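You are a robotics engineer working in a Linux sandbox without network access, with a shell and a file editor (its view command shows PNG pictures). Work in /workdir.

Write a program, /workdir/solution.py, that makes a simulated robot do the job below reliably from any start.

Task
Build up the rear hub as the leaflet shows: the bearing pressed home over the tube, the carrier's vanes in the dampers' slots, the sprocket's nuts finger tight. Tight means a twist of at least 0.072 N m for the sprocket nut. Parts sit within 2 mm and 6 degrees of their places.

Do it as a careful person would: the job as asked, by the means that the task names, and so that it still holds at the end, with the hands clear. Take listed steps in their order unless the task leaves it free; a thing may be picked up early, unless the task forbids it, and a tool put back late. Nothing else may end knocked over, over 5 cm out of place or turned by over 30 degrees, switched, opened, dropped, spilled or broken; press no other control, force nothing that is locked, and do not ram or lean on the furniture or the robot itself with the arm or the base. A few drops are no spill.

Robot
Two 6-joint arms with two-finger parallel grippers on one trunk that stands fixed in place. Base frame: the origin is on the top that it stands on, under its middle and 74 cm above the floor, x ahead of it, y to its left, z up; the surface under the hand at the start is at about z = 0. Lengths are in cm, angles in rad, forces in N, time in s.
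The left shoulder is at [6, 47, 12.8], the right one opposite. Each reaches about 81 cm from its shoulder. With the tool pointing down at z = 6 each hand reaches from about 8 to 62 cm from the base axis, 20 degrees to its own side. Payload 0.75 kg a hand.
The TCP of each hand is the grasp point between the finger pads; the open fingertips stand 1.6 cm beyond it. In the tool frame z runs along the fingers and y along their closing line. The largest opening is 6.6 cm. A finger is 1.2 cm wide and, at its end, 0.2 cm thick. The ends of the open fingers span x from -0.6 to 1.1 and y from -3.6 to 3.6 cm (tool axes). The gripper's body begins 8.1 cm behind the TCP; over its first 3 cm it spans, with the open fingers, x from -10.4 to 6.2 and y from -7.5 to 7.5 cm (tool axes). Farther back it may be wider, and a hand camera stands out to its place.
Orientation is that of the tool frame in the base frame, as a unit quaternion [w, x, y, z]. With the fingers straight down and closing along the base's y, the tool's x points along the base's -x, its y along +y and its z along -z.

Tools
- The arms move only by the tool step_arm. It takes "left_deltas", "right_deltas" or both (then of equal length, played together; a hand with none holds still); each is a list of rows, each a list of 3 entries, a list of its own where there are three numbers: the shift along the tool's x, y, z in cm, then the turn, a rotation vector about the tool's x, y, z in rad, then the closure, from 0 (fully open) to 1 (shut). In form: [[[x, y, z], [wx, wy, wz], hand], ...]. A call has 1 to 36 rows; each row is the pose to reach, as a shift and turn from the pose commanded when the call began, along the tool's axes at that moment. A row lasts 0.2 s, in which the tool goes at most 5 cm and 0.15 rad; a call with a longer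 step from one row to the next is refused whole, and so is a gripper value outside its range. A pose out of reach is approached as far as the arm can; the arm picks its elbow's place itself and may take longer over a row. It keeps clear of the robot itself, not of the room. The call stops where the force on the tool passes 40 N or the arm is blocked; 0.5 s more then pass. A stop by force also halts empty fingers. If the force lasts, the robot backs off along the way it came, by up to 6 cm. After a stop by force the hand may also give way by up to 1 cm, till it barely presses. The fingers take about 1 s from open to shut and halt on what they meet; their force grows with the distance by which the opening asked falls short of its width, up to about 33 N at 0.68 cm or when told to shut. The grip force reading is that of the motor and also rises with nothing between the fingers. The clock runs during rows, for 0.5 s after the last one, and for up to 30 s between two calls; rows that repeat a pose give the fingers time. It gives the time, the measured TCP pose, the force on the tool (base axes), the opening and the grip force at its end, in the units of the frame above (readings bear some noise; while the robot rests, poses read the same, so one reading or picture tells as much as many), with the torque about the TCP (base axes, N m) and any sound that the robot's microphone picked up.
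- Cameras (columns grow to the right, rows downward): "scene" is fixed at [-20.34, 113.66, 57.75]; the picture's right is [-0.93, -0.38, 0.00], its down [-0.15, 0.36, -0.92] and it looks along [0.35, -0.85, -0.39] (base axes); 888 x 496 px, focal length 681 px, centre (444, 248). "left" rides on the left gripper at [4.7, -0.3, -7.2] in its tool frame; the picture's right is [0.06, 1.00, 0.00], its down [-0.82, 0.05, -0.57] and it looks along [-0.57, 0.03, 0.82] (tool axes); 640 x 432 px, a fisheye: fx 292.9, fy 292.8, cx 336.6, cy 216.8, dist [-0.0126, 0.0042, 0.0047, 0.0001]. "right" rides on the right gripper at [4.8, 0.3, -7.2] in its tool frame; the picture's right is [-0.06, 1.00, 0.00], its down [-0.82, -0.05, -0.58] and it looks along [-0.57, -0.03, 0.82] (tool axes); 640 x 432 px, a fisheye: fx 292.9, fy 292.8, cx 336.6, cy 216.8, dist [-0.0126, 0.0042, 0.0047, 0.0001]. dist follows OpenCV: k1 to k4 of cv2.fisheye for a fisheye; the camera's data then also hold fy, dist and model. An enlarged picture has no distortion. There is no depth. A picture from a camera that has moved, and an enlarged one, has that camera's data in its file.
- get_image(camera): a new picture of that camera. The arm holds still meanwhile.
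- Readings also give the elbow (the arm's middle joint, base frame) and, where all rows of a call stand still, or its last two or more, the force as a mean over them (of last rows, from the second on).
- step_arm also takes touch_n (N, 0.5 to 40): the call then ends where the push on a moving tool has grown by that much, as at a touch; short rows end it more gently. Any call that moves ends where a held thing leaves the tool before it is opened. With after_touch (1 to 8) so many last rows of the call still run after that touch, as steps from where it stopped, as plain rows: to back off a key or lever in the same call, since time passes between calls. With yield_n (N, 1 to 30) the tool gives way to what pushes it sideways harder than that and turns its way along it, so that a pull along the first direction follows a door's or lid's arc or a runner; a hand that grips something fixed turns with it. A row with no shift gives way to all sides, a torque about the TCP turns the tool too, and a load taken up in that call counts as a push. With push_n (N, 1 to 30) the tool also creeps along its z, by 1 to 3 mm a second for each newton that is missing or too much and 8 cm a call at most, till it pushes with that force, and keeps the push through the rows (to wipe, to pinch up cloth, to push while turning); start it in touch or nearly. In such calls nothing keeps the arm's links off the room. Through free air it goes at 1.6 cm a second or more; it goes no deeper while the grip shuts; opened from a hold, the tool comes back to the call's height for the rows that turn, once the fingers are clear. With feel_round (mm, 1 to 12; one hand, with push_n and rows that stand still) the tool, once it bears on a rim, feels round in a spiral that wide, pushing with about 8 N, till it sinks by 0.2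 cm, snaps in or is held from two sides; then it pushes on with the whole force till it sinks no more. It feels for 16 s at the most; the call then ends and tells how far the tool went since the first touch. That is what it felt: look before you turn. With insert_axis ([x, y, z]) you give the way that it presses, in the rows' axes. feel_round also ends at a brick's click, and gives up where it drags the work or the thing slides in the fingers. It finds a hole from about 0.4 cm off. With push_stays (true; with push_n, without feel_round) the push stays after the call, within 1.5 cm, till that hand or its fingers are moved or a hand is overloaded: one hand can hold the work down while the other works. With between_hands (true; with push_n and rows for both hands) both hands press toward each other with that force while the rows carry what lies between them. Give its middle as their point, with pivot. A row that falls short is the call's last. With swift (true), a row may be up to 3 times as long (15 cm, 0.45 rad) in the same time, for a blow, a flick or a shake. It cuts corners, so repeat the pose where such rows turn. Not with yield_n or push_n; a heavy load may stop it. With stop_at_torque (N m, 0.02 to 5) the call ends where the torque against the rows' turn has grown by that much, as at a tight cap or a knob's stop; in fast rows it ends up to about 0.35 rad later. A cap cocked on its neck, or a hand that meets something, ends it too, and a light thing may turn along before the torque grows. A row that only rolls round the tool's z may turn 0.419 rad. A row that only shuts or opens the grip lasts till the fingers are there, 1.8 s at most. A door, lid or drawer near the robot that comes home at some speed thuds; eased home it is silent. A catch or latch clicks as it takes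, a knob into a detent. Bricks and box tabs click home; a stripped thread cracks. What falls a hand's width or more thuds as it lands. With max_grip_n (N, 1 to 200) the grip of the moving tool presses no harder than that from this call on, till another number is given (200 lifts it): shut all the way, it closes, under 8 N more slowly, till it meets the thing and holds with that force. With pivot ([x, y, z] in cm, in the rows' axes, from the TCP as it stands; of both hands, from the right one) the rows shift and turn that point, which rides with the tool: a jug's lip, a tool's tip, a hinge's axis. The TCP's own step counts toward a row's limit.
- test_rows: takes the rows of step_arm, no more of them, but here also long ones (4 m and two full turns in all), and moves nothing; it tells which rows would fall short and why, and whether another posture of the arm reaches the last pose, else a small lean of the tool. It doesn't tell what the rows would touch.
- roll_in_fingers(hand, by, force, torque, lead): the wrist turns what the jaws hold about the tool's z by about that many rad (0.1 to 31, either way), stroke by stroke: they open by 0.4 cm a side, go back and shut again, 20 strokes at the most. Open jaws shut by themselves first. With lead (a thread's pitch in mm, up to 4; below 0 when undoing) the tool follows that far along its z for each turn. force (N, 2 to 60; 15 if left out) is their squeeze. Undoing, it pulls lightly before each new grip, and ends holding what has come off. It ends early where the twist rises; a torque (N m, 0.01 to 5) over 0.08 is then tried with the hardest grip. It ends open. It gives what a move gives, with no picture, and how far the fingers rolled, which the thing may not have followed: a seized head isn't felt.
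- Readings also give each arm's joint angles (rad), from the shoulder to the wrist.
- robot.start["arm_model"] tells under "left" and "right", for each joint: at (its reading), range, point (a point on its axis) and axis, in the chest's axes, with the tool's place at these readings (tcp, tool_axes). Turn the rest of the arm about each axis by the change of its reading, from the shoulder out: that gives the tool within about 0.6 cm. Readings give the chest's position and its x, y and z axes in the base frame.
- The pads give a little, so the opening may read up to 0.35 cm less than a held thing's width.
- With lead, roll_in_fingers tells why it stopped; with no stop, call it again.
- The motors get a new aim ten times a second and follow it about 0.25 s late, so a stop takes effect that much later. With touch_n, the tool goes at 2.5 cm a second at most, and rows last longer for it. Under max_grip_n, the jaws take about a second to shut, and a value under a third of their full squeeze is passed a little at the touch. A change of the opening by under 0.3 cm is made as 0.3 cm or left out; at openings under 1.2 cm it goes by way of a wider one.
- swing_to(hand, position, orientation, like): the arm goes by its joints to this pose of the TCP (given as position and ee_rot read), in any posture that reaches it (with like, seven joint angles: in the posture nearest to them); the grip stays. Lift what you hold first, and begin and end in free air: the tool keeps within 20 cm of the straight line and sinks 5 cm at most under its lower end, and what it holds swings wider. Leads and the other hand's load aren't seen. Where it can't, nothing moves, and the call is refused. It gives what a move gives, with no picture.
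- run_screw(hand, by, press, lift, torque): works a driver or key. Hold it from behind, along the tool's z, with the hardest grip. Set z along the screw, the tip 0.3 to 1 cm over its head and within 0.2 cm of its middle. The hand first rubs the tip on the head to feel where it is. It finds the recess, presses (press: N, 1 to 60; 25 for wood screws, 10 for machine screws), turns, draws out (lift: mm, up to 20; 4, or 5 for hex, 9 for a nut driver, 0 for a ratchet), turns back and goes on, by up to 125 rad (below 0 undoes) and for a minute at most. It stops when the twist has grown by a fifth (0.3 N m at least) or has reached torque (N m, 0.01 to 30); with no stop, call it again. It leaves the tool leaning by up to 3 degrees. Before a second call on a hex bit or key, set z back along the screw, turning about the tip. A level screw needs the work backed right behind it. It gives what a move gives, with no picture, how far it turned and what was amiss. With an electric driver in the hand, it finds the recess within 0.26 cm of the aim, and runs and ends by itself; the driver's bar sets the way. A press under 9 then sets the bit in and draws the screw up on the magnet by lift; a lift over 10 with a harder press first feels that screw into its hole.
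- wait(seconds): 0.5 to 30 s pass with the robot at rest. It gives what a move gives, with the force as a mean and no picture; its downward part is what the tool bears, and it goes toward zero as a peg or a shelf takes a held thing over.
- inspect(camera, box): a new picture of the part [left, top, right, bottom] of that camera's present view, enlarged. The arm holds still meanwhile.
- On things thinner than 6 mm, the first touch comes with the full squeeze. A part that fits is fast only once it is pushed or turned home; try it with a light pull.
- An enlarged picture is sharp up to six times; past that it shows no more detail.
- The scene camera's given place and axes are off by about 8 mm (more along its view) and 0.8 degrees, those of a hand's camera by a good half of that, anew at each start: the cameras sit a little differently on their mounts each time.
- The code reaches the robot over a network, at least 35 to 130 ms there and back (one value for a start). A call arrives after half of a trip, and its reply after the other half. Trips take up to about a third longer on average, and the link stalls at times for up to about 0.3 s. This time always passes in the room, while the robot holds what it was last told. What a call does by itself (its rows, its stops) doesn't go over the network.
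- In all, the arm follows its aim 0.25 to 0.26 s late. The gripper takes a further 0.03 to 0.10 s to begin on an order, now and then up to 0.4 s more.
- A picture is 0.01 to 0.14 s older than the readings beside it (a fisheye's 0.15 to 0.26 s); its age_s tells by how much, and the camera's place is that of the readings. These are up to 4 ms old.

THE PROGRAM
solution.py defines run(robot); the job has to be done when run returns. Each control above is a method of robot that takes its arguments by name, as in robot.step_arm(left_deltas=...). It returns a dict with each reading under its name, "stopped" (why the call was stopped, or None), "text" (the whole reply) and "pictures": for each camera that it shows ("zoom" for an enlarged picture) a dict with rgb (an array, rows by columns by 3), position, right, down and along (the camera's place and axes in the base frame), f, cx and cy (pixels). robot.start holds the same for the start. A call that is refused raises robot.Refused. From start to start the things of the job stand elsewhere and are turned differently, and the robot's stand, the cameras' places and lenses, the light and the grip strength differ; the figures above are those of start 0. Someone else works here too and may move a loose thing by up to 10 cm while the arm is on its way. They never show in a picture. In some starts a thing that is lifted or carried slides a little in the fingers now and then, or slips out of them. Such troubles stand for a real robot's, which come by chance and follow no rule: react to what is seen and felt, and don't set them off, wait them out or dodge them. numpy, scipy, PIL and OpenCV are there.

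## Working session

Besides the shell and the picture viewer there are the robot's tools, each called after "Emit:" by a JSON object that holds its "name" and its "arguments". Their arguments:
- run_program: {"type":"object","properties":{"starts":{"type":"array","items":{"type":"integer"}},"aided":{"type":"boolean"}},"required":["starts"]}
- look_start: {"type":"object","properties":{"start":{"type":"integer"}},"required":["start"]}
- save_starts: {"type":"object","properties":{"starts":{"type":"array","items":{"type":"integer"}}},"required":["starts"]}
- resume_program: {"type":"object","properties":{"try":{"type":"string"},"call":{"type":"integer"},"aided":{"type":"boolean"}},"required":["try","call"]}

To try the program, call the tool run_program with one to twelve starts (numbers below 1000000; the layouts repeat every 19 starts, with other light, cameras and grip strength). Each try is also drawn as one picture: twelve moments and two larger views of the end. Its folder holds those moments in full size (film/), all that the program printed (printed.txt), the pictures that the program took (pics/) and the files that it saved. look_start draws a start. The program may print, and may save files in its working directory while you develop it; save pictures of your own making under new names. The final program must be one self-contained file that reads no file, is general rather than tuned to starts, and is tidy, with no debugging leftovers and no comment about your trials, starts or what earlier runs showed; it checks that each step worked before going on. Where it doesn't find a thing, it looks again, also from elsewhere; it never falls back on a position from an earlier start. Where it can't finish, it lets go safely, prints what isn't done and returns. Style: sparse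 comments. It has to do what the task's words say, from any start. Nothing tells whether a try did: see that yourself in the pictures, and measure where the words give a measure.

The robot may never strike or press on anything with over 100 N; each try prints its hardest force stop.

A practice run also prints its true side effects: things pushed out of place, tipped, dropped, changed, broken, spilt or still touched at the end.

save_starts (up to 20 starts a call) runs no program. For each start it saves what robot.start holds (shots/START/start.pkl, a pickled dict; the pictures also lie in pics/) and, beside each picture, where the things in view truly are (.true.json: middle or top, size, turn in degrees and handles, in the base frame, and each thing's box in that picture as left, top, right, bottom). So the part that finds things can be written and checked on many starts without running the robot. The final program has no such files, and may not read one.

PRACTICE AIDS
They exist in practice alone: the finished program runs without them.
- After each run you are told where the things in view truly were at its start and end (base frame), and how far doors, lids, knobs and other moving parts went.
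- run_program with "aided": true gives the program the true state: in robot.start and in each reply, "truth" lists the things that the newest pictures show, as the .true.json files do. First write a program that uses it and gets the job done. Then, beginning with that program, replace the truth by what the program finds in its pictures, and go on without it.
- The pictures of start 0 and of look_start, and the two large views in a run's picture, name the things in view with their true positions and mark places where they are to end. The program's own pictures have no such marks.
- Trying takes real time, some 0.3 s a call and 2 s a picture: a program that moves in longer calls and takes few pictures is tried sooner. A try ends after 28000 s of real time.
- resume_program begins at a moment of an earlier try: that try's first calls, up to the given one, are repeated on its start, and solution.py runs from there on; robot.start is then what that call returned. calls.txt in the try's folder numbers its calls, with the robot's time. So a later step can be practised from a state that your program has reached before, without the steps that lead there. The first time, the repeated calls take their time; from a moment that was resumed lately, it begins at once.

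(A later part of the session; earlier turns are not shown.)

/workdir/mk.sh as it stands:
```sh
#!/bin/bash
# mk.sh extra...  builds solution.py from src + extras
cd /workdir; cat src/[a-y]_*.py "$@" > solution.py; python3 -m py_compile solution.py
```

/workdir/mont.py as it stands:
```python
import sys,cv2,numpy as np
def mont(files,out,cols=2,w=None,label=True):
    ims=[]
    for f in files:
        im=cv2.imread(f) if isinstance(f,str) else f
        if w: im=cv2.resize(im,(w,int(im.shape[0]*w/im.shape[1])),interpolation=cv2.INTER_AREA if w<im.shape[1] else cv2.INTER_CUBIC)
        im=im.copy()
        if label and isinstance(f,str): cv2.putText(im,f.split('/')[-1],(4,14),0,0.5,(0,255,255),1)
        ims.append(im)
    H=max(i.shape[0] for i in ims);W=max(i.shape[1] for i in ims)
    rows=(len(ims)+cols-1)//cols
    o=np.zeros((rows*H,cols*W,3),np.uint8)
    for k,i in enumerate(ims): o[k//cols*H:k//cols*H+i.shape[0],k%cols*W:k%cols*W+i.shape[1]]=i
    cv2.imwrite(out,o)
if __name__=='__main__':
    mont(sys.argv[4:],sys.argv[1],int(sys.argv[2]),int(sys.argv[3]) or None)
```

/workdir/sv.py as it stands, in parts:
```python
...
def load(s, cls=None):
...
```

```bash
cd /workdir && cat src/f_table.py src/h_bench.py
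```

```text
# ---------------------------------------------------------------- what stands where

class Thing:
    def __init__(self, shape, rest=0.0, pose=None):
        self.shape, self.rest, self.pose = shape, rest, pose
        self.known, self.fitted, self.tight = pose is not None, shape is HUB, False

    @property
    def xy(self):
        return self.pose[:2, 3]

    @property
    def top(self):
        return self.rest + self.shape.height

    def bounds(self, margin=0.0):
        return put(self.pose, drum(self.shape.radius + margin, self.shape.height))


class Table:
    """The things on the table, and finding them in pictures."""

    def __init__(self, arms):
        self.arms, self.leaflet, self.doubted = arms, None, []
        self.hub, self.carrier, self.sprocket = Thing(HUB), Thing(CARRIER), Thing(SPROCKET, STAND.height)
        self.things = [self.hub, self.carrier, self.sprocket]
        self.things += [Thing(shape) for shape in [TUBE, BEARING] + [DAMPER, NUT] * 4]

    @property
    def crown(self):
        """The uppermost large part of the assembly."""
        return [t for t in (self.hub, self.carrier, self.sprocket) if t.fitted][-1]

    def loose(self, shape=None):
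        return [t for t in self.things if not t.fitted and t.shape is not STAND and shape in (None, t.shape)]

    def standing(self, ignore=()):
        return [t for t in self.things if t.known and t not in ignore and all(t is not arm.load for arm in self.arms)]

    def place(self, thing, pose):
        """Notes where a thing is; what is fitted together moves together."""
        if thing.pose is not None and thing.fitted:
            turn = wrap(heading(pose) - heading(thing.pose), 2 * PI / thing.shape.fold)
            change = upright(*pose[:3, 3], heading(thing.pose) + turn) @ inv(thing.pose)
            for part in self.things:
                if part.fitted:
                    part.pose, part.known = change @ part.pose, True
        else:
            thing.pose, thing.known = pose, True

    def miss(self, thing):
        self.doubted.append((thing.shape, thing.pose))
        for part in self.things:
            if part is thing or part.fitted and thing.fitted:
                part.known = False

    def off_fixtures(self, P, margin=1.5):
        """Whether these points keep off the leaflet, the robot's post and the arms' feet."""
        if self.leaflet is not None:
            x, y, z = put(inv(self.leaflet), P).T
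            if ((x > 0.56 * z - 9.9 - margin) & (x < 10 + margin) & (abs(y) < 21 + margin) & (z < 26.5 + margin)).any():
                return False
        if (norm(P[:, :2], axis=1) < np.where(P[:, 2] < 8, 5.5, 3.5)).any():
            return False
        low = P[P[:, 2] < 18, :2]
        return not any((norm(low - arm.links.shoulder[:2], axis=1) < 8).any() for arm in self.arms)

    def crowding(self, P, ignore=()):
        """How far these points reach into the room kept round the other things."""
        worst = 0.0
        for thing in self.standing(ignore):
            inside = thing.shape.radius + 0.7 - norm(P[:, :2] - thing.xy, axis=1)
            worst = max(worst, np.minimum(inside, thing.top + 0.7 - P[:, 2]).max())
        return worst

    def candidates(self, shape, rest, view, rough=False):
        """Matches of a shape wherever the picture shows something, best first."""
        step = 12 if shape.radius > 5 else 8 if shape.radius > 1 else 6
        sigma = (0.05, 0.05, 0.3, 2, 2, 1.5) if rough else (0.008, 0.008, 0.3 if shape.fold else 0.01, 1, 1, 0.2)
        reaches = (10, 7, 5, 3, 2, 1.5) if shape.radius > 5 else (4, 3, 2, 1.5)
        matches = []
        for x, y in view.clues(rest + shape.level, step, 300 if shape.radius > 5 else 25):
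            if -8 < x < 72:
                C = inv(view.pose) @ upright(x, y, rest)
                starts = view.seek(shape, C, 0.55 * step, shape.turns, count=1 if shape.radius > 5 else 2)
                matches += [view.fit(shape, D, D, sigma, reaches=reaches) for D in starts]
        return sorted((m for m in matches if m.score > 0.5 and m.samples > 0.2 * len(shape.edges)), key=lambda m: -m.score)

    def large_sightings(self, views):
        """Finds hub, carrier and sprocket in pictures from cameras that aren't calibrated yet."""
        sightings = []
        for thing in (self.hub, self.carrier, self.sprocket):
            found = [(view, m) for view in views for m in self.candidates(thing.shape, thing.rest, view, rough=True)[:1]]
            view, best = max(found, key=lambda entry: entry[1].score, default=(None, None))
            if best and best.score > 0.6:
                thing.pose, thing.known = levelled(view.pose @ best.pose, thing.rest), True
                sightings += [(v, thing, m) for v, m in found if apart(v.pose @ m.pose, thing.pose) < 9]
        return sightings

    def find_leaflet(self, views):
        finds = []
        for view in views:
            view.pose = view.arm.camera(view.q)
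            for x in range(44, 81, 6):
                for y in range(-30, 31, 6):
                    C = inv(view.pose) @ upright(x, y)
                    match = view.fit(LEAFLET, C, C, (0.006, 0.006, 0.1, 5, 5, 0.3), reaches=(30, 20, 14, 9, 6, 4, 2, 1.5))
                    finds.append((match.score * min(1, match.samples / 120), levelled(view.pose @ match.pose, 0)))
        score, pose = max(finds, key=lambda find: find[0])
        if score > 0.45:
            self.leaflet = pose

    def mask_known(self, view):
        """Masks all that is accounted for; a thing whose place shows bare table counts as missing."""
        C = inv(view.pose)
        solids = [drum(5.5, 7), drum(3, 20)] + [drum(7.5, 3, arm.links.shoulder[:2]) for arm in self.arms]
        if self.leaflet is not None:
            corners = ((-10.3, 0), (10.3, 0), (-3, 13), (5.2, 26.8))
            solids.append(put(self.leaflet, [(x, y, z) for y in np.linspace(-21.7, 21.7, 9) for x, z in corners]))
        for solid in solids:
            view.block(put(C, solid))
        if view.load:
            shape, D = view.load
            view.block(put(D, drum(shape.radius + 0.3, shape.height)))
        for thing in self.standing():
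            outline = put(C, thing.bounds(0.5))
            if not thing.fitted and view.shows(view.pixels(outline)).all() and view.marks(outline) < 5:
                self.miss(thing)
        for thing in self.standing():
            view.block(put(C, thing.bounds(0.4)))

    def take_stock(self, views):
        """Looks for every missing thing among what the pictures show and isn't accounted for."""
        for view in views:
            view.pose = view.arm.camera(view.q)
            self.mask_known(view)
        for group in ((HUB, CARRIER, SPROCKET), (DAMPER, BEARING, TUBE, NUT)):
            missing = [t for t in [self.crown] + self.loose() if not t.known and t.shape in group]
            wanted = {(t.shape, rest) for t in missing for rest in ([t.rest] if t.fitted else [t.rest, 0.0])}
            finds = [(self.merit(view, shape, match), shape, rest, view, match) for shape, rest in wanted
                     for view in views for match in self.candidates(shape, rest, view)]
            for merit, shape, rest, view, match in sorted(finds, key=lambda find: -find[0]):
                thing = next((t for t in missing if t.shape is shape and not t.known), None)
                if thing and merit > 0.55 and len(view.outline(shape, match.pose)[0]) > 0.7 * match.samples:
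                    thing.rest = rest
                    self.place(thing, levelled(view.pose @ match.pose, rest))
                    for other in views:
                        other.block(put(inv(other.pose), thing.bounds(0.3)))

    def merit(self, view, shape, match):
        """A match counts for less if little of it shows, if it is part of something larger, or if it misled before."""
        C, pose = match.pose, view.pose @ match.pose
        shown = match.samples / len(view.unhidden(shape, C, shape.samples(inv(C)[:3, 3]), ()))
        inner, outer = (view.marks(put(C, drum(shape.radius + r, shape.height))) + 1 for r in (0.5, 1.8))
        alone = min(1, inner / outer + 0.3) if shape.radius < 5 else 1
        doubts = sum(other is shape and apart(pose, T) < 1.5 for other, T in self.doubted)
        return match.score * min(1, shown + 0.15) ** (0.5 if shape.radius > 5 else 1) * alone * 0.88 ** doubts


class Bench(Table):
    """Moving about over the table, looking closely, picking up and setting down."""
    LEANS = (0, 0.15, -0.15, 0.3, -0.3, 0.5, -0.5, 0.7)
    SWEEPS = ([(1.5, 22, 0), (0.95, 22, 0), (0.4, 22, 0), (-0.15, 22, 0), (-0.15, 39, 0.1), (0.25, 39, 0.1),
               (0.65, 39, 0.1), (1.05, 39, 0.1), (1.45, 39, 0.1)],
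              [(-0.3, 31, 0), (0.1, 31, 0), (0.5, 31, 0), (0.9, 31, 0), (1.3, 31, 0), (1.25, 45, 0.1), (0.85, 45, 0.1),
               (0.45, 46, 0.05), (0.05, 46, 0.05)])

    def __init__(self, robot):
        super().__init__([Arm(robot, side) for side in ('left', 'right')])

    def effort(self, arm, H, opening, ignore=(), rise=3.5):
        """How awkward a pose of the hand is; infinite where it can't be taken."""
        if not (arm.reaches(H) and arm.reaches(raised(H, rise))):
            return np.inf
        P = put(H, hand_points(opening))
        crowding = self.crowding(P, ignore)
        if (crowding > 0.55 or not self.off_fixtures(P) or put(H, HOUSING)[:, 2].min() < 1
                or H[2, 3] < 10 and norm(put(H, RAIL)[:, :2] - arm.links.shoulder[:2], axis=1).min() < 10.8):
            return np.inf
        q = arm.links.joints(H)
        return 6 * crowding + 0.05 * q[5] ** 2 + 4 * max(0.8 - q[2], 0) + 2 * abs(q[3])

    def easiest(self, arm, poses, grip, ignore=(), rise=3.5):
        return min(((self.effort(arm, pose @ grip.pose, grip.opening, ignore, rise), pose) for pose in poses),
                   key=lambda entry: entry[0], default=(np.inf, None))

    def plan(self, things, onward):
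        """The easiest (thing, arm, grip, thing's pose) to pick, given what `onward(arm, grip)` says the rest costs."""
        least, best = np.inf, None
        for lean in self.LEANS:
            for thing in things:
                for arm in self.arms:
                    for grip in grips_for(thing.shape, lean) if arm.span(thing.pose) < 80 else ():
                        if grip.cost < least:
                            cost, pose = self.easiest(arm, turned(thing.pose, thing.shape.fold or 16), grip,
                                                      self.beneath(thing), self.clearance(thing, grip))
                            cost += grip.cost + (onward(arm, grip) if cost + grip.cost < least else 0)
                            if cost < least:
                                least, best = cost, (thing, arm, grip, pose)
        return best

    def beneath(self, thing):
        """The thing itself and what it rests on."""
        return [t for t in self.standing() if t is thing or t.fitted and thing.fitted
                or t.shape is STAND and thing.rest == STAND.height]

    @staticmethod
    def clearance(thing, grip):
        """How far over its grip the hand stops to look."""
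        return thing.shape.height - grip.pose[2, 3] + 2.8 + 0.5 * thing.shape.radius

    def headroom(self, arm, H):
        """The height at which the hand passes safely over this spot, even if the hub has been pushed aside."""
        girth, hang = 5.5, 0.0
        if arm.load:
            girth = max(girth, arm.load.shape.radius + norm(arm.held[:2, 3]) + 1)
            hang = max(0, H[2, 3] - put(H @ arm.held, drum(arm.load.shape.radius, 0))[:, 2].min())
        tops = [t.top - max(0.0, apart(H, t.pose) - t.shape.radius - girth - 10 * t.fitted) for t in self.standing()]
        floor = self.crown.top if not self.crown.known else 1.5 if arm.load else 5.5
        return max(tops + [floor]) + hang + 1.7

    def route(self, arm, *stops):
        poses = [stops[0]]
        for stop in stops[1:]:
            poses += arm.path(poses[-1], stop, 3.0 if arm.load else 4.0)
        return [at_height(H, max(H[2, 3], self.headroom(arm, H))) for H in poses]

    def drive(self, arm, goal):
        start, P = arm.hand, hand_points(arm.width)
        poses = self.route(arm, start, goal)
        for reach in (46, 38, 30):
            if all(self.off_fixtures(put(H, P), 1.0) and arm.reaches(H) for H in poses[2:-2]):
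                break
            a, b = arm.links.course(start), arm.links.course(goal)
            a[1], b[1] = np.clip([a[1], b[1]], 22, reach)
            poses = self.route(arm, start, arm.links.on_course(a), arm.links.on_course(b), goal)
        rise = arm.path(start, poses[0], 2.0) if poses[0][2, 3] > start[2, 3] + 0.2 else []
        fall = arm.path(poses[-1], goal, 2.0) if poses[-1][2, 3] > goal[2, 3] + 0.2 else []
        arm.parked = False
        arm.follow(rise + poses[1:] + fall)

    def park(self, arm):
        if not arm.parked:
            self.drive(arm, arm.aloft(0, 22))
            arm.parked = True

    def travel(self, arm, goal):
        self.park(next(other for other in self.arms if other is not arm))
        self.drive(arm, goal)

    def sweep(self, arm, stations):
        views = []
        for H in (arm.aloft(*station) for station in stations):
            if self.off_fixtures(put(H, hand_points(arm.OPEN)), 3):
                self.travel(arm, H)
                views.append(arm.look())
        return views

    def vantage(self, arm, point, distance, twist=0.0, leans=(0, 0.15, 0.3, 0.45, 0.6)):
        """A pose from which the camera has a point in clear view over the fingertips, or None."""
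        bearing = arm.bearing(frame(point))
        for lean in leans:
            H = leaning(lean, bearing) @ upright(yaw=bearing + twist)
            camera = H @ arm.mount
            H = frame(point - distance * put(camera, (0, -0.3, 0.954)) + (distance - 1) * camera[:3, 3]) @ H
            H = frame((*polar(max(21 - arm.span(H), 0), arm.bearing(H)), 0)) @ H
            if self.effort(arm, H, arm.OPEN, rise=0) < np.inf and H[2, 3] > self.headroom(arm, H):
                return H
        return None

    def look_for(self, things):
        """Looks round their last places, and then all over the table, till one of these things is found."""
        last = [t for t in things if t.pose is not None][:1]
        for thing, (dx, dy) in ((t, d) for t in last for d in ((0, 0), (0, 9), (0, -9), (9, 0), (-9, 0))):
            arm = min(self.arms, key=lambda a: a.span(thing.pose) + 12 * bool(a.load) + 6 * a.parked)
            point = put(upright(*thing.xy, thing.rest, arm.bearing(thing.pose)), (dx, dy, 0))
            H = self.vantage(arm, point, 31)
            if H is not None:
                if not arm.load:
                    arm.set_opening(arm.OPEN)
                self.travel(arm, H)
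                self.take_stock([arm.look(box=(156, 0, 516, 360))])
                if any(t.known for t in things):
                    return
        for stations in self.SWEEPS:
            self.take_stock([view for arm in self.arms for view in self.sweep(arm, stations)])
            if any(t.known for t in things):
                return
        raise Hitch(f'no {things[0].shape.name} is to be seen')

    def covers(self, view, thing):
        """The shapes that may hide a part of this thing, as the camera has them."""
        near = [t for t in self.standing([thing]) if apart(t.pose, thing.pose) < 16 and t.top > thing.rest]
        return [(t.shape, inv(view.pose) @ t.pose) for t in near] + ([view.load] if view.load else [])

    def match(self, view, thing, spread, sigma=None):
        shape, others = thing.shape, self.covers(view, thing)
        C = inv(view.pose) @ at_height(thing.pose, thing.rest)
        turns = np.arange(-2, 3) * 0.3 / shape.radius if shape.fold else (0.0,)
        sigma = sigma or (0.006, 0.006, 0.2 if shape.fold else 0.01, 1, 1, 0.08)
        starts = [C] + (view.seek(shape, C, spread, turns, others) if spread else [])
        return max((view.fit(shape, D, D, sigma, others) for D in starts), key=lambda m: m.score)

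    def sight(self, arm, thing, spread=1.5):
        """Looks where exactly a resting thing is."""
        view = arm.look(thing.bounds(spread + 0.3))
        match = self.match(view, thing, spread)
        if match.score < 0.5:
            self.miss(thing)
            raise Hitch(f'the {thing.shape.name} is not where it was')
        self.place(thing, levelled(view.pose @ match.pose))

    def sight_load(self, arm):
        """Looks how the part sits in the fingers; returns how far it has slid."""
        shape, C = arm.load.shape, inv(arm.mount) @ arm.held
        view = arm.look(put(arm.hand @ arm.held, drum(shape.radius + 0.8, shape.height)))
        to_part = motions(inv(arm.held))
        firm, slid = (to_part @ np.diag(sigma) for sigma in ((0.006, 0.01, 0.008, 0.06, 0.03, 0.06),
                                                             (0.01, 0.12, 0.012, 0.4, 0.04, 0.4)))
        match = view.fit(shape, C, C, firm, reaches=(5, 3, 2, 1.5))
        starts = [inv(arm.mount) @ nudge((0, pitch, 0, x, 0, z)) @ arm.held
                  for pitch in (-0.17, 0, 0.17) for x in (-0.3, 0, 0.3) for z in (0, -0.4)]
        other = max((view.fit(shape, D, D, slid, reaches=(12, 8, 5, 3, 2, 1.5)) for D in starts), key=lambda m: m.score)
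        if other.score > match.score + 0.07:
            match = other
        if match.score < 0.35:
            raise Hitch(f'the {shape.name} sits badly in the fingers')
        before, arm.held = arm.held, arm.mount @ match.pose
        return norm(put(before, drum(shape.radius, 0)) - put(arm.held, drum(shape.radius, 0)), axis=1).max()

    def grasp(self, thing, arm, grip, pose):
        """Looks at a thing from just above, and closes the fingers on it."""
        turn = inv(thing.pose) @ pose
        arm.set_opening(grip.opening)
        self.travel(arm, raised(pose @ grip.pose, self.clearance(thing, grip)))
        self.sight(arm, thing)
        pose = thing.pose @ turn
        goal, over = pose @ grip.pose, thing.shape.height - grip.pose[2, 3]
        if self.effort(arm, goal, grip.opening, self.beneath(thing), 0) == np.inf:
            raise Hitch(f'the {thing.shape.name} needs another grip')
        arm.line_up(raised(goal, min(over, 0.4) if grip.opening - grip.width > 1.4 else over + 0.2), within=0.06)
        arm.lower(goal[2, 3], step=0.6)
        if arm.height > goal[2, 3] + 0.35:
            raise Hitch(f'the fingers do not get round the {thing.shape.name}')
        arm.jaws(0)
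        if abs(arm.width - grip.width) > 0.25:
            raise Hitch(f'the fingers have not got the {thing.shape.name}')
        arm.grip, arm.held = grip, inv(grip.pose)
        arm.held[[0, 2], 3] = (inv(arm.hand) @ pose)[[0, 2], 3]

    def pick(self, thing, arm, grip, pose):
        self.grasp(thing, arm, grip, pose)
        arm.load = thing
        arm.rise(2.5, pace=1)

    def let_go(self, arm, rest):
        thing, arm.load = arm.load, None
        thing.pose, thing.rest = levelled(arm.hand @ arm.held, rest), rest
        arm.jaws(arm.width + min(arm.grip.opening - arm.grip.width, 1.6) / 2)
        arm.rise(thing.top - arm.height + 3.5 if thing.top > arm.height else 3.5)

    def free_spots(self, arm, thing, lane):
        """Bare places in easy reach, away from the hub's lane, nearest first."""
        grid = np.array([(x, y) for x in range(12, 50, 2) for y in range(-42, 43, 2)], float)
        r, spans = thing.shape.radius, norm(grid - arm.links.shoulder[:2], axis=1)
        room = off_segment(grid, *lane) - HUB.radius - r - 4
        for other in self.standing([thing]):
            room = np.minimum(room, norm(grid - other.xy, axis=1) - r - other.shape.radius)
        cost = norm(grid - thing.xy, axis=1) + 10 * np.maximum(4.5 - room, 0) + 6 * np.maximum(abs(spans - 35) - 11, 0)
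        return [upright(*grid[i]) for i in np.argsort(cost) if room[i] > 1 and self.off_fixtures(drum(r + 4, 1, grid[i]))]

    def set_down(self, arm, lane=None):
        """Puts what the hand holds on a bare place of the table."""
        thing = arm.load
        thing.pose = arm.hand @ arm.held
        for spot in self.free_spots(arm, thing, lane or (self.hub.xy, self.hub.xy))[:40]:
            cost, pose = self.easiest(arm, turned(spot, 16), arm.grip)
            if cost < 1.5:
                self.travel(arm, raised(pose @ inv(arm.held), 2.5))
                try:
                    self.sight_load(arm)
                except Hitch:
                    pass
                goal = pose @ inv(arm.held)
                arm.move(raised(goal, 1.2), pace=0.7)
                arm.lower(goal[2, 3] - 0.6)
                self.let_go(arm, 0.0)
                return
        raise Hitch(f'there is no room for the {thing.shape.name}')

    def shift(self, things, lane=None):
        way = self.plan(things, lambda arm, grip: 0)
        if way is None:
            raise Hitch(f'the {things[0].shape.name} is out of reach')
        self.pick(*way)
        self.set_down(way[1], lane)
```

```bash
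cd /workdir && cat src/i_job.py; cat devrobot.py xdev.py dev.py
```

```text
# ---------------------------------------------------------------- the job

class Fit:
    """Where a part goes, in the frame of the part it goes on. Heights over its seat: where it is lined up,
    the highest at which it counts as having gone in, and the lowest to which it is taken before letting go."""

    def __init__(self, base, places, entry, inside, lowest):
        self.base, self.places, self.entry, self.inside, self.lowest = base, places, entry, inside, lowest


CARRIER_SEAT, NUT_FLATS, NUT_TRAVEL, THREAD_LEAD = 5.4, 1.2, 0.75, 0.125
TIGHT = 0.15  # N m: the 0.072 asked for, and a margin for the wrist's friction
FITS = {
    TUBE: Fit(HUB, turned(upright(z=1.05), 16), 5.1, 3.2, 2.3),
    BEARING: Fit(HUB, turned(upright(z=SEAT), 16), 1.4, 1.05, 0.7),
    DAMPER: Fit(HUB, [T @ upright(DAMPER_AXIS, 0, POCKET) for T in turned(frame(), 4)], 2.65, 1.25, 0.8),
    CARRIER: Fit(HUB, turned(upright(z=CARRIER_SEAT), 4), 1.9, 1.45, 0.1),
    SPROCKET: Fit(CARRIER, turned(upright(z=PLATE), 4), 2.4, 1.3, 0.8),
    NUT: Fit(CARRIER, [T for xy in STUDS for T in turned(upright(*xy, PLATE + 0.6 + NUT_TRAVEL), 12)], 0.95, 0.35, -0.1),
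}


class Job(Bench):
    def __init__(self, robot):
        super().__init__(robot)
        self.views, self.leaflet_views, self.sightings, self.failures = [], [], [], 0

    def survey(self):
        """Finds the large parts, calibrates the arms on them, and then finds the rest."""
        for arm in self.arms:
            self.park(arm)
        for arm in self.arms:
            if not arm.finger_matches:
                arm.find_mount()
        for arm in self.arms:
            self.travel(arm, arm.aloft(0.72, 30, 0.9))
            self.leaflet_views.append(arm.look(box=(122, 0, 550, 428)))
            self.views += self.sweep(arm, self.SWEEPS[self.failures % 2])
        sightings = self.large_sightings(self.views)
        if not all(t.known for t in (self.hub, self.carrier, self.sprocket)):
            raise Hitch('hub, carrier and sprocket are not all to be seen')
        sightings = calibrate(self.arms, sightings)
        self.find_leaflet(self.leaflet_views)
        for arm in self.arms[::-1]:
            sightings += self.close_sightings(arm)
        calibrate(self.arms, sightings)
        self.things.append(Thing(STAND, 0.0, at_height(self.sprocket.pose, 0)))
        self.take_stock(self.views)
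        for arm in self.arms:
            if not all(t.known for t in self.things):
                self.take_stock(self.sweep(arm, self.SWEEPS[1]))

    def close_sightings(self, arm):
        nearest = min((self.hub, self.carrier, self.sprocket), key=lambda t: abs(arm.span(t.pose) - 36))
        sightings = []
        for thing, twist in ((self.hub, 0), (nearest, 1.4), (nearest, 0), (nearest, -1.4)):
            H = self.vantage(arm, np.r_[thing.xy, thing.top], 21, twist)
            if H is not None:
                self.travel(arm, H)
                view = arm.look(thing.bounds(1.5))
                match = self.match(view, thing, 1.5, (0.05, 0.05, 0.1, 1, 1, 1))
                if match.score > 0.55:
                    sightings.append((view, thing, match))
        return sightings

    def hub_lane(self):
        """Where the hub is best worked on, and which things are in the way there."""
        here = self.hub.xy
        grid = np.array([here] + [(x, y) for x in range(21, 46) for y in range(-20, 21)])
        cost = 0.05 * norm(grid - here, axis=1) + 1.5 * np.maximum(21 - grid[:, 0], 0)
        cost[1:] += 1
        loose = [t for t in self.loose() if t.known]
        for arm, other in (self.arms, self.arms[::-1]):
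            own = [t.shape for t in loose if other.span(t.pose) > max(arm.span(t.pose), 52)]
            if own or arm.span(self.hub.pose) < other.span(self.hub.pose) and all(other.span(t.pose) > 52 for t in loose):
                limit = 49.5 if DAMPER in own else 52
                cost += 1.5 * np.maximum(norm(grid - arm.links.shoulder[:2], axis=1) - limit, 0) ** 1.5
        blocks = {}
        for thing in self.standing():
            if not thing.fitted:
                touching = HUB.radius + thing.shape.radius
                room = {NUT: 5.2, TUBE: 2.5, BEARING: 2.5, DAMPER: 1.5}.get(thing.shape, 1.0)
                blocks[thing] = ((off_segment(thing.xy, here, grid) < min(touching + 1.2, norm(thing.xy - here) - 0.1))
                                 | (norm(grid - thing.xy, axis=1) < touching + room))
                cost += blocks[thing] * {STAND: 100, SPROCKET: 100, CARRIER: 6}.get(thing.shape, 2.5)
        best = cost.argmin()
        return (here, grid[best]), [t for t in blocks if blocks[t][best] and t.shape not in (STAND, SPROCKET)]

    def settle_hub(self):
        """Slides the hub, which is too heavy to lift, to where the arms that have parts for it reach it well."""
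        for _ in range(8):
            if not self.crown.known:
                self.look_for([self.crown])
            lane, blockers = self.hub_lane()
            if not blockers and norm(lane[1] - lane[0]) < 1.5:
                return
            for arm in self.arms:
                if arm.load:
                    self.set_down(arm, lane)
            if blockers:
                self.shift(blockers, lane)
            else:
                self.slide(lane[1] - lane[0])

    def slide(self, by):
        thing, move = (self.carrier if self.carrier.fitted else self.hub), frame((*by, 0))
        way = self.plan([thing], lambda arm, grip: 0.1 * max(arm.span(move @ thing.pose), arm.span(thing.pose)))
        if way is None:
            raise Hitch('the hub is out of reach')
        arm = way[1]
        self.grasp(*way)
        start, held = arm.hand, inv(arm.hand) @ thing.pose
        try:
            for _ in range(2):
                H, rest = arm.hand, (move @ start - arm.hand)[:3, 3]
                if norm(rest[:2]) > 0.5:
                    arm.follow(frame(rest * t) @ H for t in np.linspace(0, 1, int(norm(rest) / 0.7) + 2)[1:])
        finally:
            self.place(thing, levelled(arm.hand @ held, thing.rest))
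        arm.bear(0, 2)
        arm.jaws(arm.grip.opening)
        arm.rise(self.clearance(thing, arm.grip))
        self.sight(arm, thing, 2.0)

    def seats(self, shape):
        """The places that are still free for a part of this shape."""
        base = self.hub if FITS[shape].base is HUB else self.carrier
        taken = [t for t in self.things if t.fitted and t.shape is shape]
        return base, [P for P in FITS[shape].places if all(apart(base.pose @ P, t.pose) > 2 for t in taken)]

    def best_seat(self, arm, grip, shape):
        base, places = self.seats(shape)
        stack = [t for t in self.things if t.fitted]
        cost, pose = self.easiest(arm, [base.pose @ P for P in places], grip, stack, FITS[shape].entry + 3)
        return cost, base, inv(base.pose) @ pose

    def fetch(self, shape):
        """Returns the arm that holds a part of this shape, picking one up if need be."""
        for _ in range(4):
            for arm in self.arms:
                if arm.load and arm.load.shape is shape and self.failures % 3 < 2 \
                        and self.best_seat(arm, arm.grip, shape)[0] < np.inf:
                    return arm
                if arm.load:
                    self.set_down(arm)
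            if not any(t.known for t in self.loose(shape)):
                self.look_for(self.loose(shape))
            things = [t for t in self.loose(shape) if t.known]
            way = self.plan(things, lambda arm, grip: self.best_seat(arm, grip, shape)[0])
            if way:
                self.pick(*way)
                return way[1]
            self.shift(things)
        raise Hitch(f'the {shape.name} cannot be brought to the hub')

    def glance_past(self, arm, hover):
        """Checks the hub from beside it, as a wide load hides it from above."""
        asides = [hover @ frame((-2, side * 13.5, 2)) for side in (-1, 1)]
        asides = [H for H in asides if self.effort(arm, H, arm.width, rise=0) < np.inf]
        if asides:
            self.travel(arm, min(asides, key=lambda H: apart(H, arm.hand)))
            self.sight(arm, self.hub)

    def insert(self, shape):
        """Puts one part of this shape in its place, and returns it."""
        if not self.crown.known or shape is TUBE or self.failures:
            self.settle_hub()
        fit, arm = FITS[shape], self.fetch(shape)
        thing = arm.load
        _, base, place = self.best_seat(arm, arm.grip, shape)

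        def goal(dz):
            return raised(base.pose @ place @ inv(arm.held), dz)
        if shape is CARRIER:
            self.glance_past(arm, goal(fit.entry + 3))
        self.travel(arm, goal(fit.entry + 3))
        self.sight_load(arm)
        if shape is not CARRIER:
            self.sight(arm, base)
        for _ in range(3):
            arm.line_up(goal(fit.entry), arm.held[:3, 3])
            if self.sight_load(arm) < 0.08:
                break
        arm.lower(goal(fit.lowest)[2, 3], step=0.35 if shape in (NUT, BEARING) else 0.5)
        if arm.height > goal(fit.inside)[2, 3]:
            arm.feel_round()
        if arm.height > goal(fit.inside)[2, 3]:
            arm.rise(fit.entry + 1)
            raise Hitch(f'the {shape.name} does not go in')
        self.let_go(arm, base.rest + place[2, 3])
        thing.pose, thing.fitted, thing.known = base.pose @ place, True, True
        return thing

    def upright_arm(self, poses, opening):
        """The arm that most easily takes all these poses over the assembly."""
        stack = [t for t in self.things if t.fitted]
        costs = [max(self.effort(arm, H, opening, stack) for H in poses(arm)) + 0.5 * arm.parked for arm in self.arms]
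        if min(costs) == np.inf:
            raise Hitch('no arm gets straight over the hub')
        return self.arms[int(np.argmin(costs))]

    def press_bearing(self):
        """Presses on the outer ring with both fingertips, harder and harder, till it snaps home."""
        def over(arm):
            return upright(*self.hub.xy, self.hub.top, arm.bearing(self.hub.pose) + 0.5 * self.failures) @ frame((0.32, 0, 0))
        if not self.hub.known or self.failures:
            self.settle_hub()
        arm = self.upright_arm(lambda arm: [over(arm)], 3.0)
        arm.set_opening(3.0)
        self.travel(arm, raised(over(arm), 5))
        self.sight(arm, self.hub)
        arm.line_up(raised(over(arm), 0.7))
        arm.lower(self.hub.top - 0.3)
        for force, rows in ((12, 2), (22, 2), (30, 2), (36, 2), (48, 1), (58, 1), (68, 1)):
            if any('snap' in a.sounds for a in self.arms):
                break
            arm.bear(force, rows)
        arm.bear(0, 2)
        arm.rise(5)
        if not any('snap' in a.sounds for a in self.arms):
            raise Hitch('the bearing has not snapped home')

    def sight_nut(self, arm, nut):
        """Looks how far down its stud a nut is, and how its flats are turned."""
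        view, matches = arm.look(nut.bounds(1.2)), []
        for nut.rest in self.sprocket.top + np.linspace(0, NUT_TRAVEL, 4):
            matches.append(self.match(view, nut, 0.15, (0.006, 0.006, 0.4, 0.05, 0.05, 0.15)))
        match = max(matches, key=lambda m: m.score)
        if match.score < 0.45:
            nut.fitted, nut.known, nut.rest = False, False, 0.0
            raise Hitch('the nut is not on its stud')
        seen = view.pose @ match.pose
        nut.rest = np.clip(seen[2, 3], self.sprocket.top, self.sprocket.top + NUT_TRAVEL)
        nut.pose = upright(*nut.xy, nut.rest, heading(seen))

    def tighten(self, nut):
        """Runs a nut down its stud in strokes of five flats, till the wrist feels it tight."""
        stroke, grip = 5 * PI / 3, Grip((0, 0, 0.55), PI / 2, NUT_FLATS, 2.6, ahead=0)
        if not self.crown.known or self.failures:
            self.settle_hub()
        arm = self.upright_arm(lambda arm: [H for H in turned(nut.pose @ grip.pose, 12)
                                            if abs(arm.links.joints(H)[5]) < 2.7], grip.opening)

        def start():
            return min((T @ grip.pose for T in turned(nut.pose, 6)),
                       key=lambda H: abs(arm.links.joints(H)[5] - arm.zero[5] + 2.3))
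        arm.set_opening(grip.opening)
        self.travel(arm, raised(upright(*nut.xy, nut.rest, heading(start())), 4.2))
        self.sight(arm, self.carrier)
        self.sight_nut(arm, nut)
        goal = start()
        arm.line_up(raised(goal, 0.5))
        arm.lower(goal[2, 3])
        first, total = arm.height, 0.0
        while total < 55:
            arm.jaws(0)
            if abs(arm.width - grip.width) > 0.2:
                raise Hitch('the fingers have not got the nut')
            before = arm.q[5]
            if self.turn_nut(arm, min(stroke, 2.85 - before)):
                break
            back = PI / 3 * np.floor((arm.q[5] + 2.85) / (PI / 3))
            total += arm.q[5] - before
            arm.jaws(grip.opening)
            arm.roll(-back, 0.4)
            arm.lower(first - min(nut.rest - self.sprocket.top, total * THREAD_LEAD / (2 * PI)))
        arm.jaws(grip.opening)
        arm.rise(4)
        if total >= 55:
            raise Hitch('the nut does not get tight')
        nut.rest = self.sprocket.top
        nut.pose, nut.tight = at_height(nut.pose, nut.rest), True

    @staticmethod
    def turn_nut(arm, angle):
        """Turns the held nut by this much at most, in short steps once it resists; True if it got tight."""
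        end = arm.q[5] + angle
        while arm.q[5] < end - 0.1:
            arm.roll(end - arm.q[5], 0.22, stop_at_torque=0.1, may_stop=True)
            if not arm.stopped and arm.twist < 0.08:
                break
            for k in range(8):
                arm.roll(0.07, 0.1)
                if abs(arm.width - NUT_FLATS) > 0.2:
                    raise Hitch('the fingers have slipped off the nut')
                if arm.twist > TIGHT:
                    return True
                if k > 2 and arm.twist < 0.06:
                    break
        return False

    def fit_nut(self):
        waiting = [t for t in self.things if t.shape is NUT and t.fitted and not t.tight]
        self.tighten(waiting[0] if waiting else self.insert(NUT))

    def centre_carrier(self):
        for arm in self.arms:
            H = self.vantage(arm, np.r_[self.hub.xy, 6], 23, leans=(0.5, 0.65, 0.35))
            if H is not None:
                arm.set_opening(arm.OPEN)
                self.travel(arm, H)
                view = arm.look(put(self.hub.pose, drum(8.3, 7) + (0, 0, 3)))

    def regroup(self):
        """Frees a hand that grips something by mistake, and lifts it clear."""
        for arm in self.arms:
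            if not arm.parked:
                if not arm.load and arm.closure == 1:
                    arm.jaws(arm.width + 1)
                if arm.height < self.crown.top + 3:
                    arm.rise(3)

    def attempt(self, step, refused):
        for self.failures in range(9):
            try:
                if self.failures:
                    self.regroup()
                step()
                return None
            except (Hitch, refused) as hitch:
                reason = hitch
        return reason

    def stand_down(self):
        self.regroup()
        for arm in self.arms:
            if arm.load:
                self.set_down(arm)
            self.park(arm)


def run(robot):
    job = Job(robot)
    steps = [('finding the parts', job.survey), ('tube', lambda: job.insert(TUBE)),
             ('bearing', lambda: job.insert(BEARING)), ('pressing the bearing', job.press_bearing)]
    steps += [(f'damper {k + 1}', lambda: job.insert(DAMPER)) for k in range(4)]
    steps += [('carrier', lambda: job.insert(CARRIER)), ('sprocket', lambda: job.insert(SPROCKET))]
    steps += [(f'nut {k + 1}', job.fit_nut) for k in range(4)] + [('centring the carrier', job.centre_carrier)]
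    for k, (name, step) in enumerate(steps):
        reason = job.attempt(step, robot.Refused)
        if reason:
            print(f'Not done: {", ".join(name for name, _ in steps[k:])} ({reason})')
            break
    job.attempt(job.stand_down, robot.Refused)


# ---- dev only
import pickle as _pk, time as _tm
np.set_printoptions(suppress=True, linewidth=170, precision=3)
class Rec:
    def __init__(s, robot):
        s.r = robot; s.start = robot.start; s.Refused = robot.Refused; s.truth = {}; s.n = 0; s.npic = 0
        s.log = [('start', {}, s.strip(robot.start))]; s.see(robot.start); s.last_truth = robot.start.get('truth')
    def strip(s, r):
        o = {k: v for k, v in r.items() if k != 'pictures'}
        o['pictures'] = {c: {k: v for k, v in p.items() if k != 'rgb'} for c, p in r.get('pictures', {}).items()}
        return o
    def see(s, r):
        t = r.get('truth')
        if t: s.last_truth = t
    def things(s, name):
        t = s.last_truth; t = t['things'] if isinstance(t, dict) else t
        return [x for x in t if name in x['name']]
    def __getattr__(s, name):
        def call(**kw):
            r = getattr(s.r, name)(**kw); s.n += 1; s.npic += len(r.get('pictures', {})); s.see(r)
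            s.log.append((name, kw, s.strip(r))); return r
        return call
    def save(s): _pk.dump(s.log, open('log.pkl', 'wb'))
def true_pose(t): return upright(t['centre'][0], t['centre'][1], t['foot_top_z'][0], np.radians(t['yaw']))
def fmt(T): return '(%.2f %.2f %.2f | %.1f tilt %.1f)' % (*T[:3, 3], np.degrees(heading(T)), np.degrees(tilt(T)))
def fd(d): return '[%.2f %.2f %.2f deg | %.2f %.2f %.2f]' % (*np.degrees(d[:3]), *d[3:])


# ---- trace (dev only)
import traceback as _tb
NAME = {'tube': 'tube', 'bearing': 'bearing', 'damper': 'damper', 'carrier': 'carrier', 'sprocket': 'rear sprocket', 'nut': 'nut', 'hub': 'hub'}
_R = None; _F = None; _J = None
def T_(*a): print('%4d' % _R.n, *a, file=_F, flush=True)
def _true(shape, near):
    L = _R.things(NAME.get(shape.name.split()[-1], '?')) if _R.last_truth else []
    if not L: return 'unseen'
    t = min(L, key=lambda t: norm(np.array(t['centre']) - near[:3, 3]))
    d = np.array(t['centre'][:2]) - near[:2, 3]
    return 'true d(%.1f %.1f) z%s yaw %.0f tilt %s' % (*d, t['foot_top_z'], np.degrees(wrap(np.radians(t['yaw']) - heading(near), 2 * PI / shape.fold)) if shape.fold else 0, t['tilt'])
def _wrap(cls, name, after=None, before=None):
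    old = getattr(cls, name)
    def new(self, *a, **k):
        if before: before(self, *a, **k)
        r = old(self, *a, **k)
        if after: after(r, self, *a, **k)
        return r
    setattr(cls, name, new)
_init = Hitch.__init__
def _hitch(self, *a): _init(self, *a); T_('!! HITCH', str(a[0])[:170])
Hitch.__init__ = _hitch
_wrap(Bench, 'match', lambda m, b, v, t, *a: T_('   match', v.arm.side[0], t.shape.name, '%.2f n%d' % (m.score, m.samples), fd(offset(t.pose, v.pose @ m.pose)), _true(t.shape, v.pose @ m.pose)))
_fit = View.fit; _scores = []
def _fit2(self, *a, **k): m = _fit(self, *a, **k); _scores.append(m.score); del _scores[:-60]; return m
View.fit = _fit2
_wrap(Bench, 'sight_load', lambda r, b, arm: T_('   held %.2f/%.2f slid %.2f' % (_scores[0], max(_scores[1:]), r), fd(offset(inv(arm.grip.pose), arm.held)), 'w %.2f' % arm.width, _true(arm.load.shape, arm.hand @ arm.held)), lambda *a: _scores.clear())
_wrap(Bench, 'grasp', lambda r, b, t, arm, g, p: T_('   grasped w %.2f push %.1f' % (arm.width, arm.push), fd(offset(inv(g.pose), arm.held))), lambda b, t, arm, g, p: T_(' GRASP', t.shape.name, arm.side, fmt(t.pose), 'span %.0f cost %.1f q5 %.1f' % (arm.span(t.pose), g.cost, arm.links.joints(p @ g.pose)[5])))
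_wrap(Arm, 'lower', lambda r, arm, z, **k: T_('   lower', r, 'left %.2f push %.1f' % (arm.height - z, arm.push)))
_wrap(Arm, 'bear', lambda r, arm, f, n: T_('   bear', f, 'z %.2f' % arm.height, _R.log[-1][2][arm.side + '_contact_force'], arm.sounds, (arm.stopped or '')[:90]))
_wrap(Arm, 'roll', lambda r, arm, a, p, **k: (k or 0 < a < 0.2) and T_('   roll %.2f q5 %.2f z %.2f Mz %.2f w %.2f' % (a, arm.q[5], arm.height, arm.twist, arm.width), _R.log[-1][2][arm.side + '_contact_force'], (arm.stopped or '')[29:62]))
_wrap(Arm, 'feel_round', lambda r, arm: T_('   feel z %.2f' % arm.height, (arm.stopped or '')[29:110]))
_wrap(Bench, 'set_down', None, lambda b, arm, lane=None: T_(' SET DOWN', arm.load.shape.name))
_wrap(Bench, 'look_for', None, lambda b, ts: T_(' LOOK FOR', ts[0].shape.name))
_wrap(Table, 'take_stock', lambda r, b, views: T_('   stock', len(views), 'missing', [t.shape.name for t in b.things if not t.known]))
_wrap(Job, 'hub_lane', lambda r, b: T_('   lane', r[0], [t.shape.name for t in r[1]]))
_wrap(Job, 'survey', lambda r, b: T_('   found', ' '.join('%s(%.0f,%.0f)' % (t.shape.name[:3], *t.xy) for t in b.things if t.known), [np.degrees(a.zero).round(1).tolist() for a in b.arms]))
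def _state(b): return _pk.dumps({k: v for k, v in b.__dict__.items() if k in ('leaflet', 'doubted')} | dict(arms=[{k: v for k, v in a.__dict__.items() if k not in ('robot', 'lens', 'links', 'load', 'grip', 'finger_matches')} for a in b.arms], things=[dict(t.__dict__, shape=t.shape.name) for t in b.things], doubted=[]))
_states = {}
def _step(b, step, refused):
    global _J
    _J = b; _states[len(_states)] = (_R.n, _state(b)); _pk.dump(_states, open('states.pkl', 'wb')); T_('STEP', len(_states) - 1, 't %.0f' % _R.log[-1][2].get('clock', 0))
_wrap(Job, 'attempt', None, _step)
_run = run
def run(robot):
    global _R, _F
    _R = Rec(robot); _F = open('trace.txt', 'w')
    try: _run(_R)
    except Exception: print(_tb.format_exc()[-900:])
    finally:
        _R.save(); print('calls', _R.n, 'hitches', sum('HITCH' in l for l in open('trace.txt')))
import os
os.environ.setdefault('OMP_NUM_THREADS','1'); os.environ.setdefault('OPENBLAS_NUM_THREADS','1')
import glob, json, pickle
for _f in sorted(glob.glob('/workdir/src/[a-y]_*.py')): exec(compile(open(_f).read(),_f,'exec'))
from mont import mont
np.set_printoptions(suppress=True,linewidth=170,precision=3)
def loadpic(f):
    d=json.load(open(f.replace('.png','.json'))); d['rgb']=cv2.imread(f)[:,:,::-1].copy(); return d
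def loadlog(d):
    L=pickle.load(open(d+'/log.pkl','rb')); fs=sorted(f for f in glob.glob(d+'/pics/*.png') if not os.path.basename(f).startswith('000')); fs.sort(key=lambda f:int(os.path.basename(f).split('_')[0])); k=0; last={}; out=[]
    for n,kw,r in L:
        if 'left_position' in r: last=r
        if n in('inspect','get_image'): out.append((fs[k],kw,r,last)); k+=1
    return L,out
def overlay(v,items,col=(0,255,0)):
    im=v.rgb[:,:,::-1].copy()
    for sh,C in items:
        for u in v.outline(sh,C,[o for o in items if o[1] is not C])[1]: cv2.circle(im,(int(round(u[0])),int(round(u[1]))),1,col,-1)
    return im
def tool_of(r,h):
    q=r[h+'_ee_rot']; return frame(r[h+'_position'],Rotation.from_quat([q[1],q[2],q[3],q[0]]).as_matrix())
```

```bash
cd /workdir && ./mk.sh && wc -l solution.py
```

```text
1513 solution.py
```

Emit:
{"name": "run_program", "arguments": {"starts": [300]}}

```text
start 300: the program ran to its end; ended at 1263 s after 737 calls; force stops 3, the hardest at 50 N; side effects: none; picture: runs/030_start300/film.png
truly, at the start (base frame, cm): rear wheel hub middle [34.0, 0.1, 3.5], turned 91.0 degrees; distance tube middle [26.3, 10.5, 2.4], turned -97.0 degrees; rubber damper middle [40.8, -31.4, 1.2], turned 115.0 degrees; rubber damper middle [17.9, -31.9, 1.2], turned 69.0 degrees; rubber damper middle [11.7, -13.9, 1.2], turned 96.0 degrees; rubber damper middle [38.1, -41.0, 1.2], turned -53.0 degrees; sprocket carrier middle [40.0, -18.4, 2.3], turned 83.0 degrees; rear sprocket middle [39.5, 21.0, 2.5], turned -90.0 degrees; wheel bearing middle [48.4, -5.9, 0.6], turned 140.0 degrees; sprocket nut middle [23.1, 27.8, 0.5], turned -106.0 degrees; sprocket nut middle [18.3, 9.3, 0.5], turned 147.0 degrees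; sprocket nut middle [22.7, -0.6, 0.5], turned -95.0 degrees; sprocket nut middle [47.1, 1.9, 0.5], turned 151.0 degrees; leaflet middle [67.4, 5.9, 13.3], turned -91.0 degrees
truly, at the end (base frame, cm): rear wheel hub middle [25.9, -2.2, 3.5], turned 90.0 degrees; distance tube middle [25.8, -2.2, 3.4], turned -102.0 degrees; rubber damper middle [22.0, -2.3, 5.8], turned -180.0 degrees; rubber damper middle [25.9, 1.6, 5.8], turned 90.0 degrees; rubber damper middle [29.8, -2.3, 5.8], turned -1.0 degrees; sprocket carrier middle [25.9, -2.3, 7.7], turned 89.0 degrees; rear sprocket middle [25.9, -2.3, 8.0], turned 179.0 degrees; sprocket nut middle [22.8, 0.9, 8.8], turned -102.0 degrees; sprocket nut middle [22.7, -5.4, 8.8], turned 138.0 degrees; sprocket nut middle [29.1, 0.8, 8.8], turned -160.0 degrees; sprocket nut middle [29.0, -5.6, 8.8], turned 139.0 degrees
```

```bash
cd /workdir && cat > t1.py <<'E'
from dev import *
ims=[]
for d in sorted(glob.glob('runs/029_*')):
    D=pickle.load(open(d+'/drops.pkl','rb'))
    for k,e in enumerate(D):
        if e['shape']=='carrier':
            v=e['views'][0]; T=v['truth']; T=T['things'] if isinstance(T,dict) else T
            c=[t for t in T if 'carrier' in t['name']]
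            print(d,k,len(e['views']),c)
            if c and c[0]['tilt']>150:
                for j,v in enumerate(e['views']):
                    f='/tmp/fc_%s_%d.png'%(d[-3:],j); cv2.imwrite(f,v['rgb'][:,:,::-1]); ims.append(f)
print(ims); print({k:(type(x),getattr(x,'shape',None)) for k,x in v.items()})
E
python3 t1.py; python3 mont.py /tmp/m.png 3 1500 /tmp/fc_*.png
```

```text
runs/029_start240 6 4 [{'name': 'sprocket carrier', 'centre': [14.3, -20.8, 2.3], 'size': [12.8, 12.8, 4.6], 'yaw': 61.0, 'tilt': 180, 'foot_top_z': [0.0, 4.6]}]
runs/029_start241 5 4 [{'name': 'sprocket carrier', 'centre': [17.1, -8.0, 6.0], 'size': [12.8, 12.8, 4.6], 'yaw': -135.0, 'tilt': 52, 'foot_top_z': [-2.2, 14.3]}]
runs/029_start242 4 4 [{'name': 'sprocket carrier', 'centre': [27.1, -9.5, 6.5], 'size': [12.8, 12.8, 4.6], 'yaw': -160.0, 'tilt': 66, 'foot_top_z': [-1.2, 14.1]}]
runs/029_start243 6 4 [{'name': 'sprocket carrier', 'centre': [40.0, -18.4, 2.3], 'size': [12.8, 12.8, 4.6], 'yaw': 83.0, 'tilt': 0, 'foot_top_z': [0.0, 4.6]}]
runs/029_start244 5 4 [{'name': 'sprocket carrier', 'centre': [5.4, -16.4, 2.3], 'size': [12.8, 12.8, 4.6], 'yaw': -60.0, 'tilt': 180, 'foot_top_z': [0.0, 4.6]}]
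runs/029_start246 6 4 [{'name': 'sprocket carrier', 'centre': [26.9, -6.6, 6.0], 'size': [12.8, 12.8, 4.6], 'yaw': 42.0, 'tilt': 51, 'foot_top_z': [-1.0, 13.0]}]
runs/029_start250 6 4 [{'name': 'sprocket carrier', 'centre': [26.0, -19.8, 2.3], 'size': [12.8, 12.8, 4.6], 'yaw': 71.0, 'tilt': 179, 'foot_top_z': [-0.1, 4.7]}]
runs/029_start257 6 4 [{'name': 'sprocket carrier', 'centre': [16.8, -8.1, 4.9], 'size': [12.8, 12.8, 4.6], 'yaw': 19.0, 'tilt': 33, 'foot_top_z': [-2.0, 11.7]}]
['/tmp/fc_240_0.png', '/tmp/fc_240_1.png', '/tmp/fc_240_2.png', '/tmp/fc_240_3.png', '/tmp/fc_244_0.png', '/tmp/fc_244_1.png', '/tmp/fc_244_2.png', '/tmp/fc_244_3.png', '/tmp/fc_250_0.png', '/tmp/fc_250_1.png', '/tmp/fc_250_2.png', '/tmp/fc_250_3.png']
{'rgb': (<class 'numpy.ndarray'>, (640, 640, 3)), 'f': (<class 'numpy.ndarray'>, (2,)), 'centre': (<class 'numpy.ndarray'>, (2,)), 'pose': (<class 'numpy.ndarray'>, (4, 4)), 'free': (<class 'numpy.ndarray'>, (51200,)), 'truth': (<class 'list'>, None)}
```

View /tmp/m.png

```text
read_image /tmp/m.png failed: ret.returncode=1, ret.stderr=b'convert: the picture is 4500x6000 pixels; each side may be at most 4096\n'
```

```bash
cd /workdir && python3 mont.py /tmp/m.png 3 500 /tmp/fc_240_[012].png /tmp/fc_250_[012].png
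```

```text
(no output)
```

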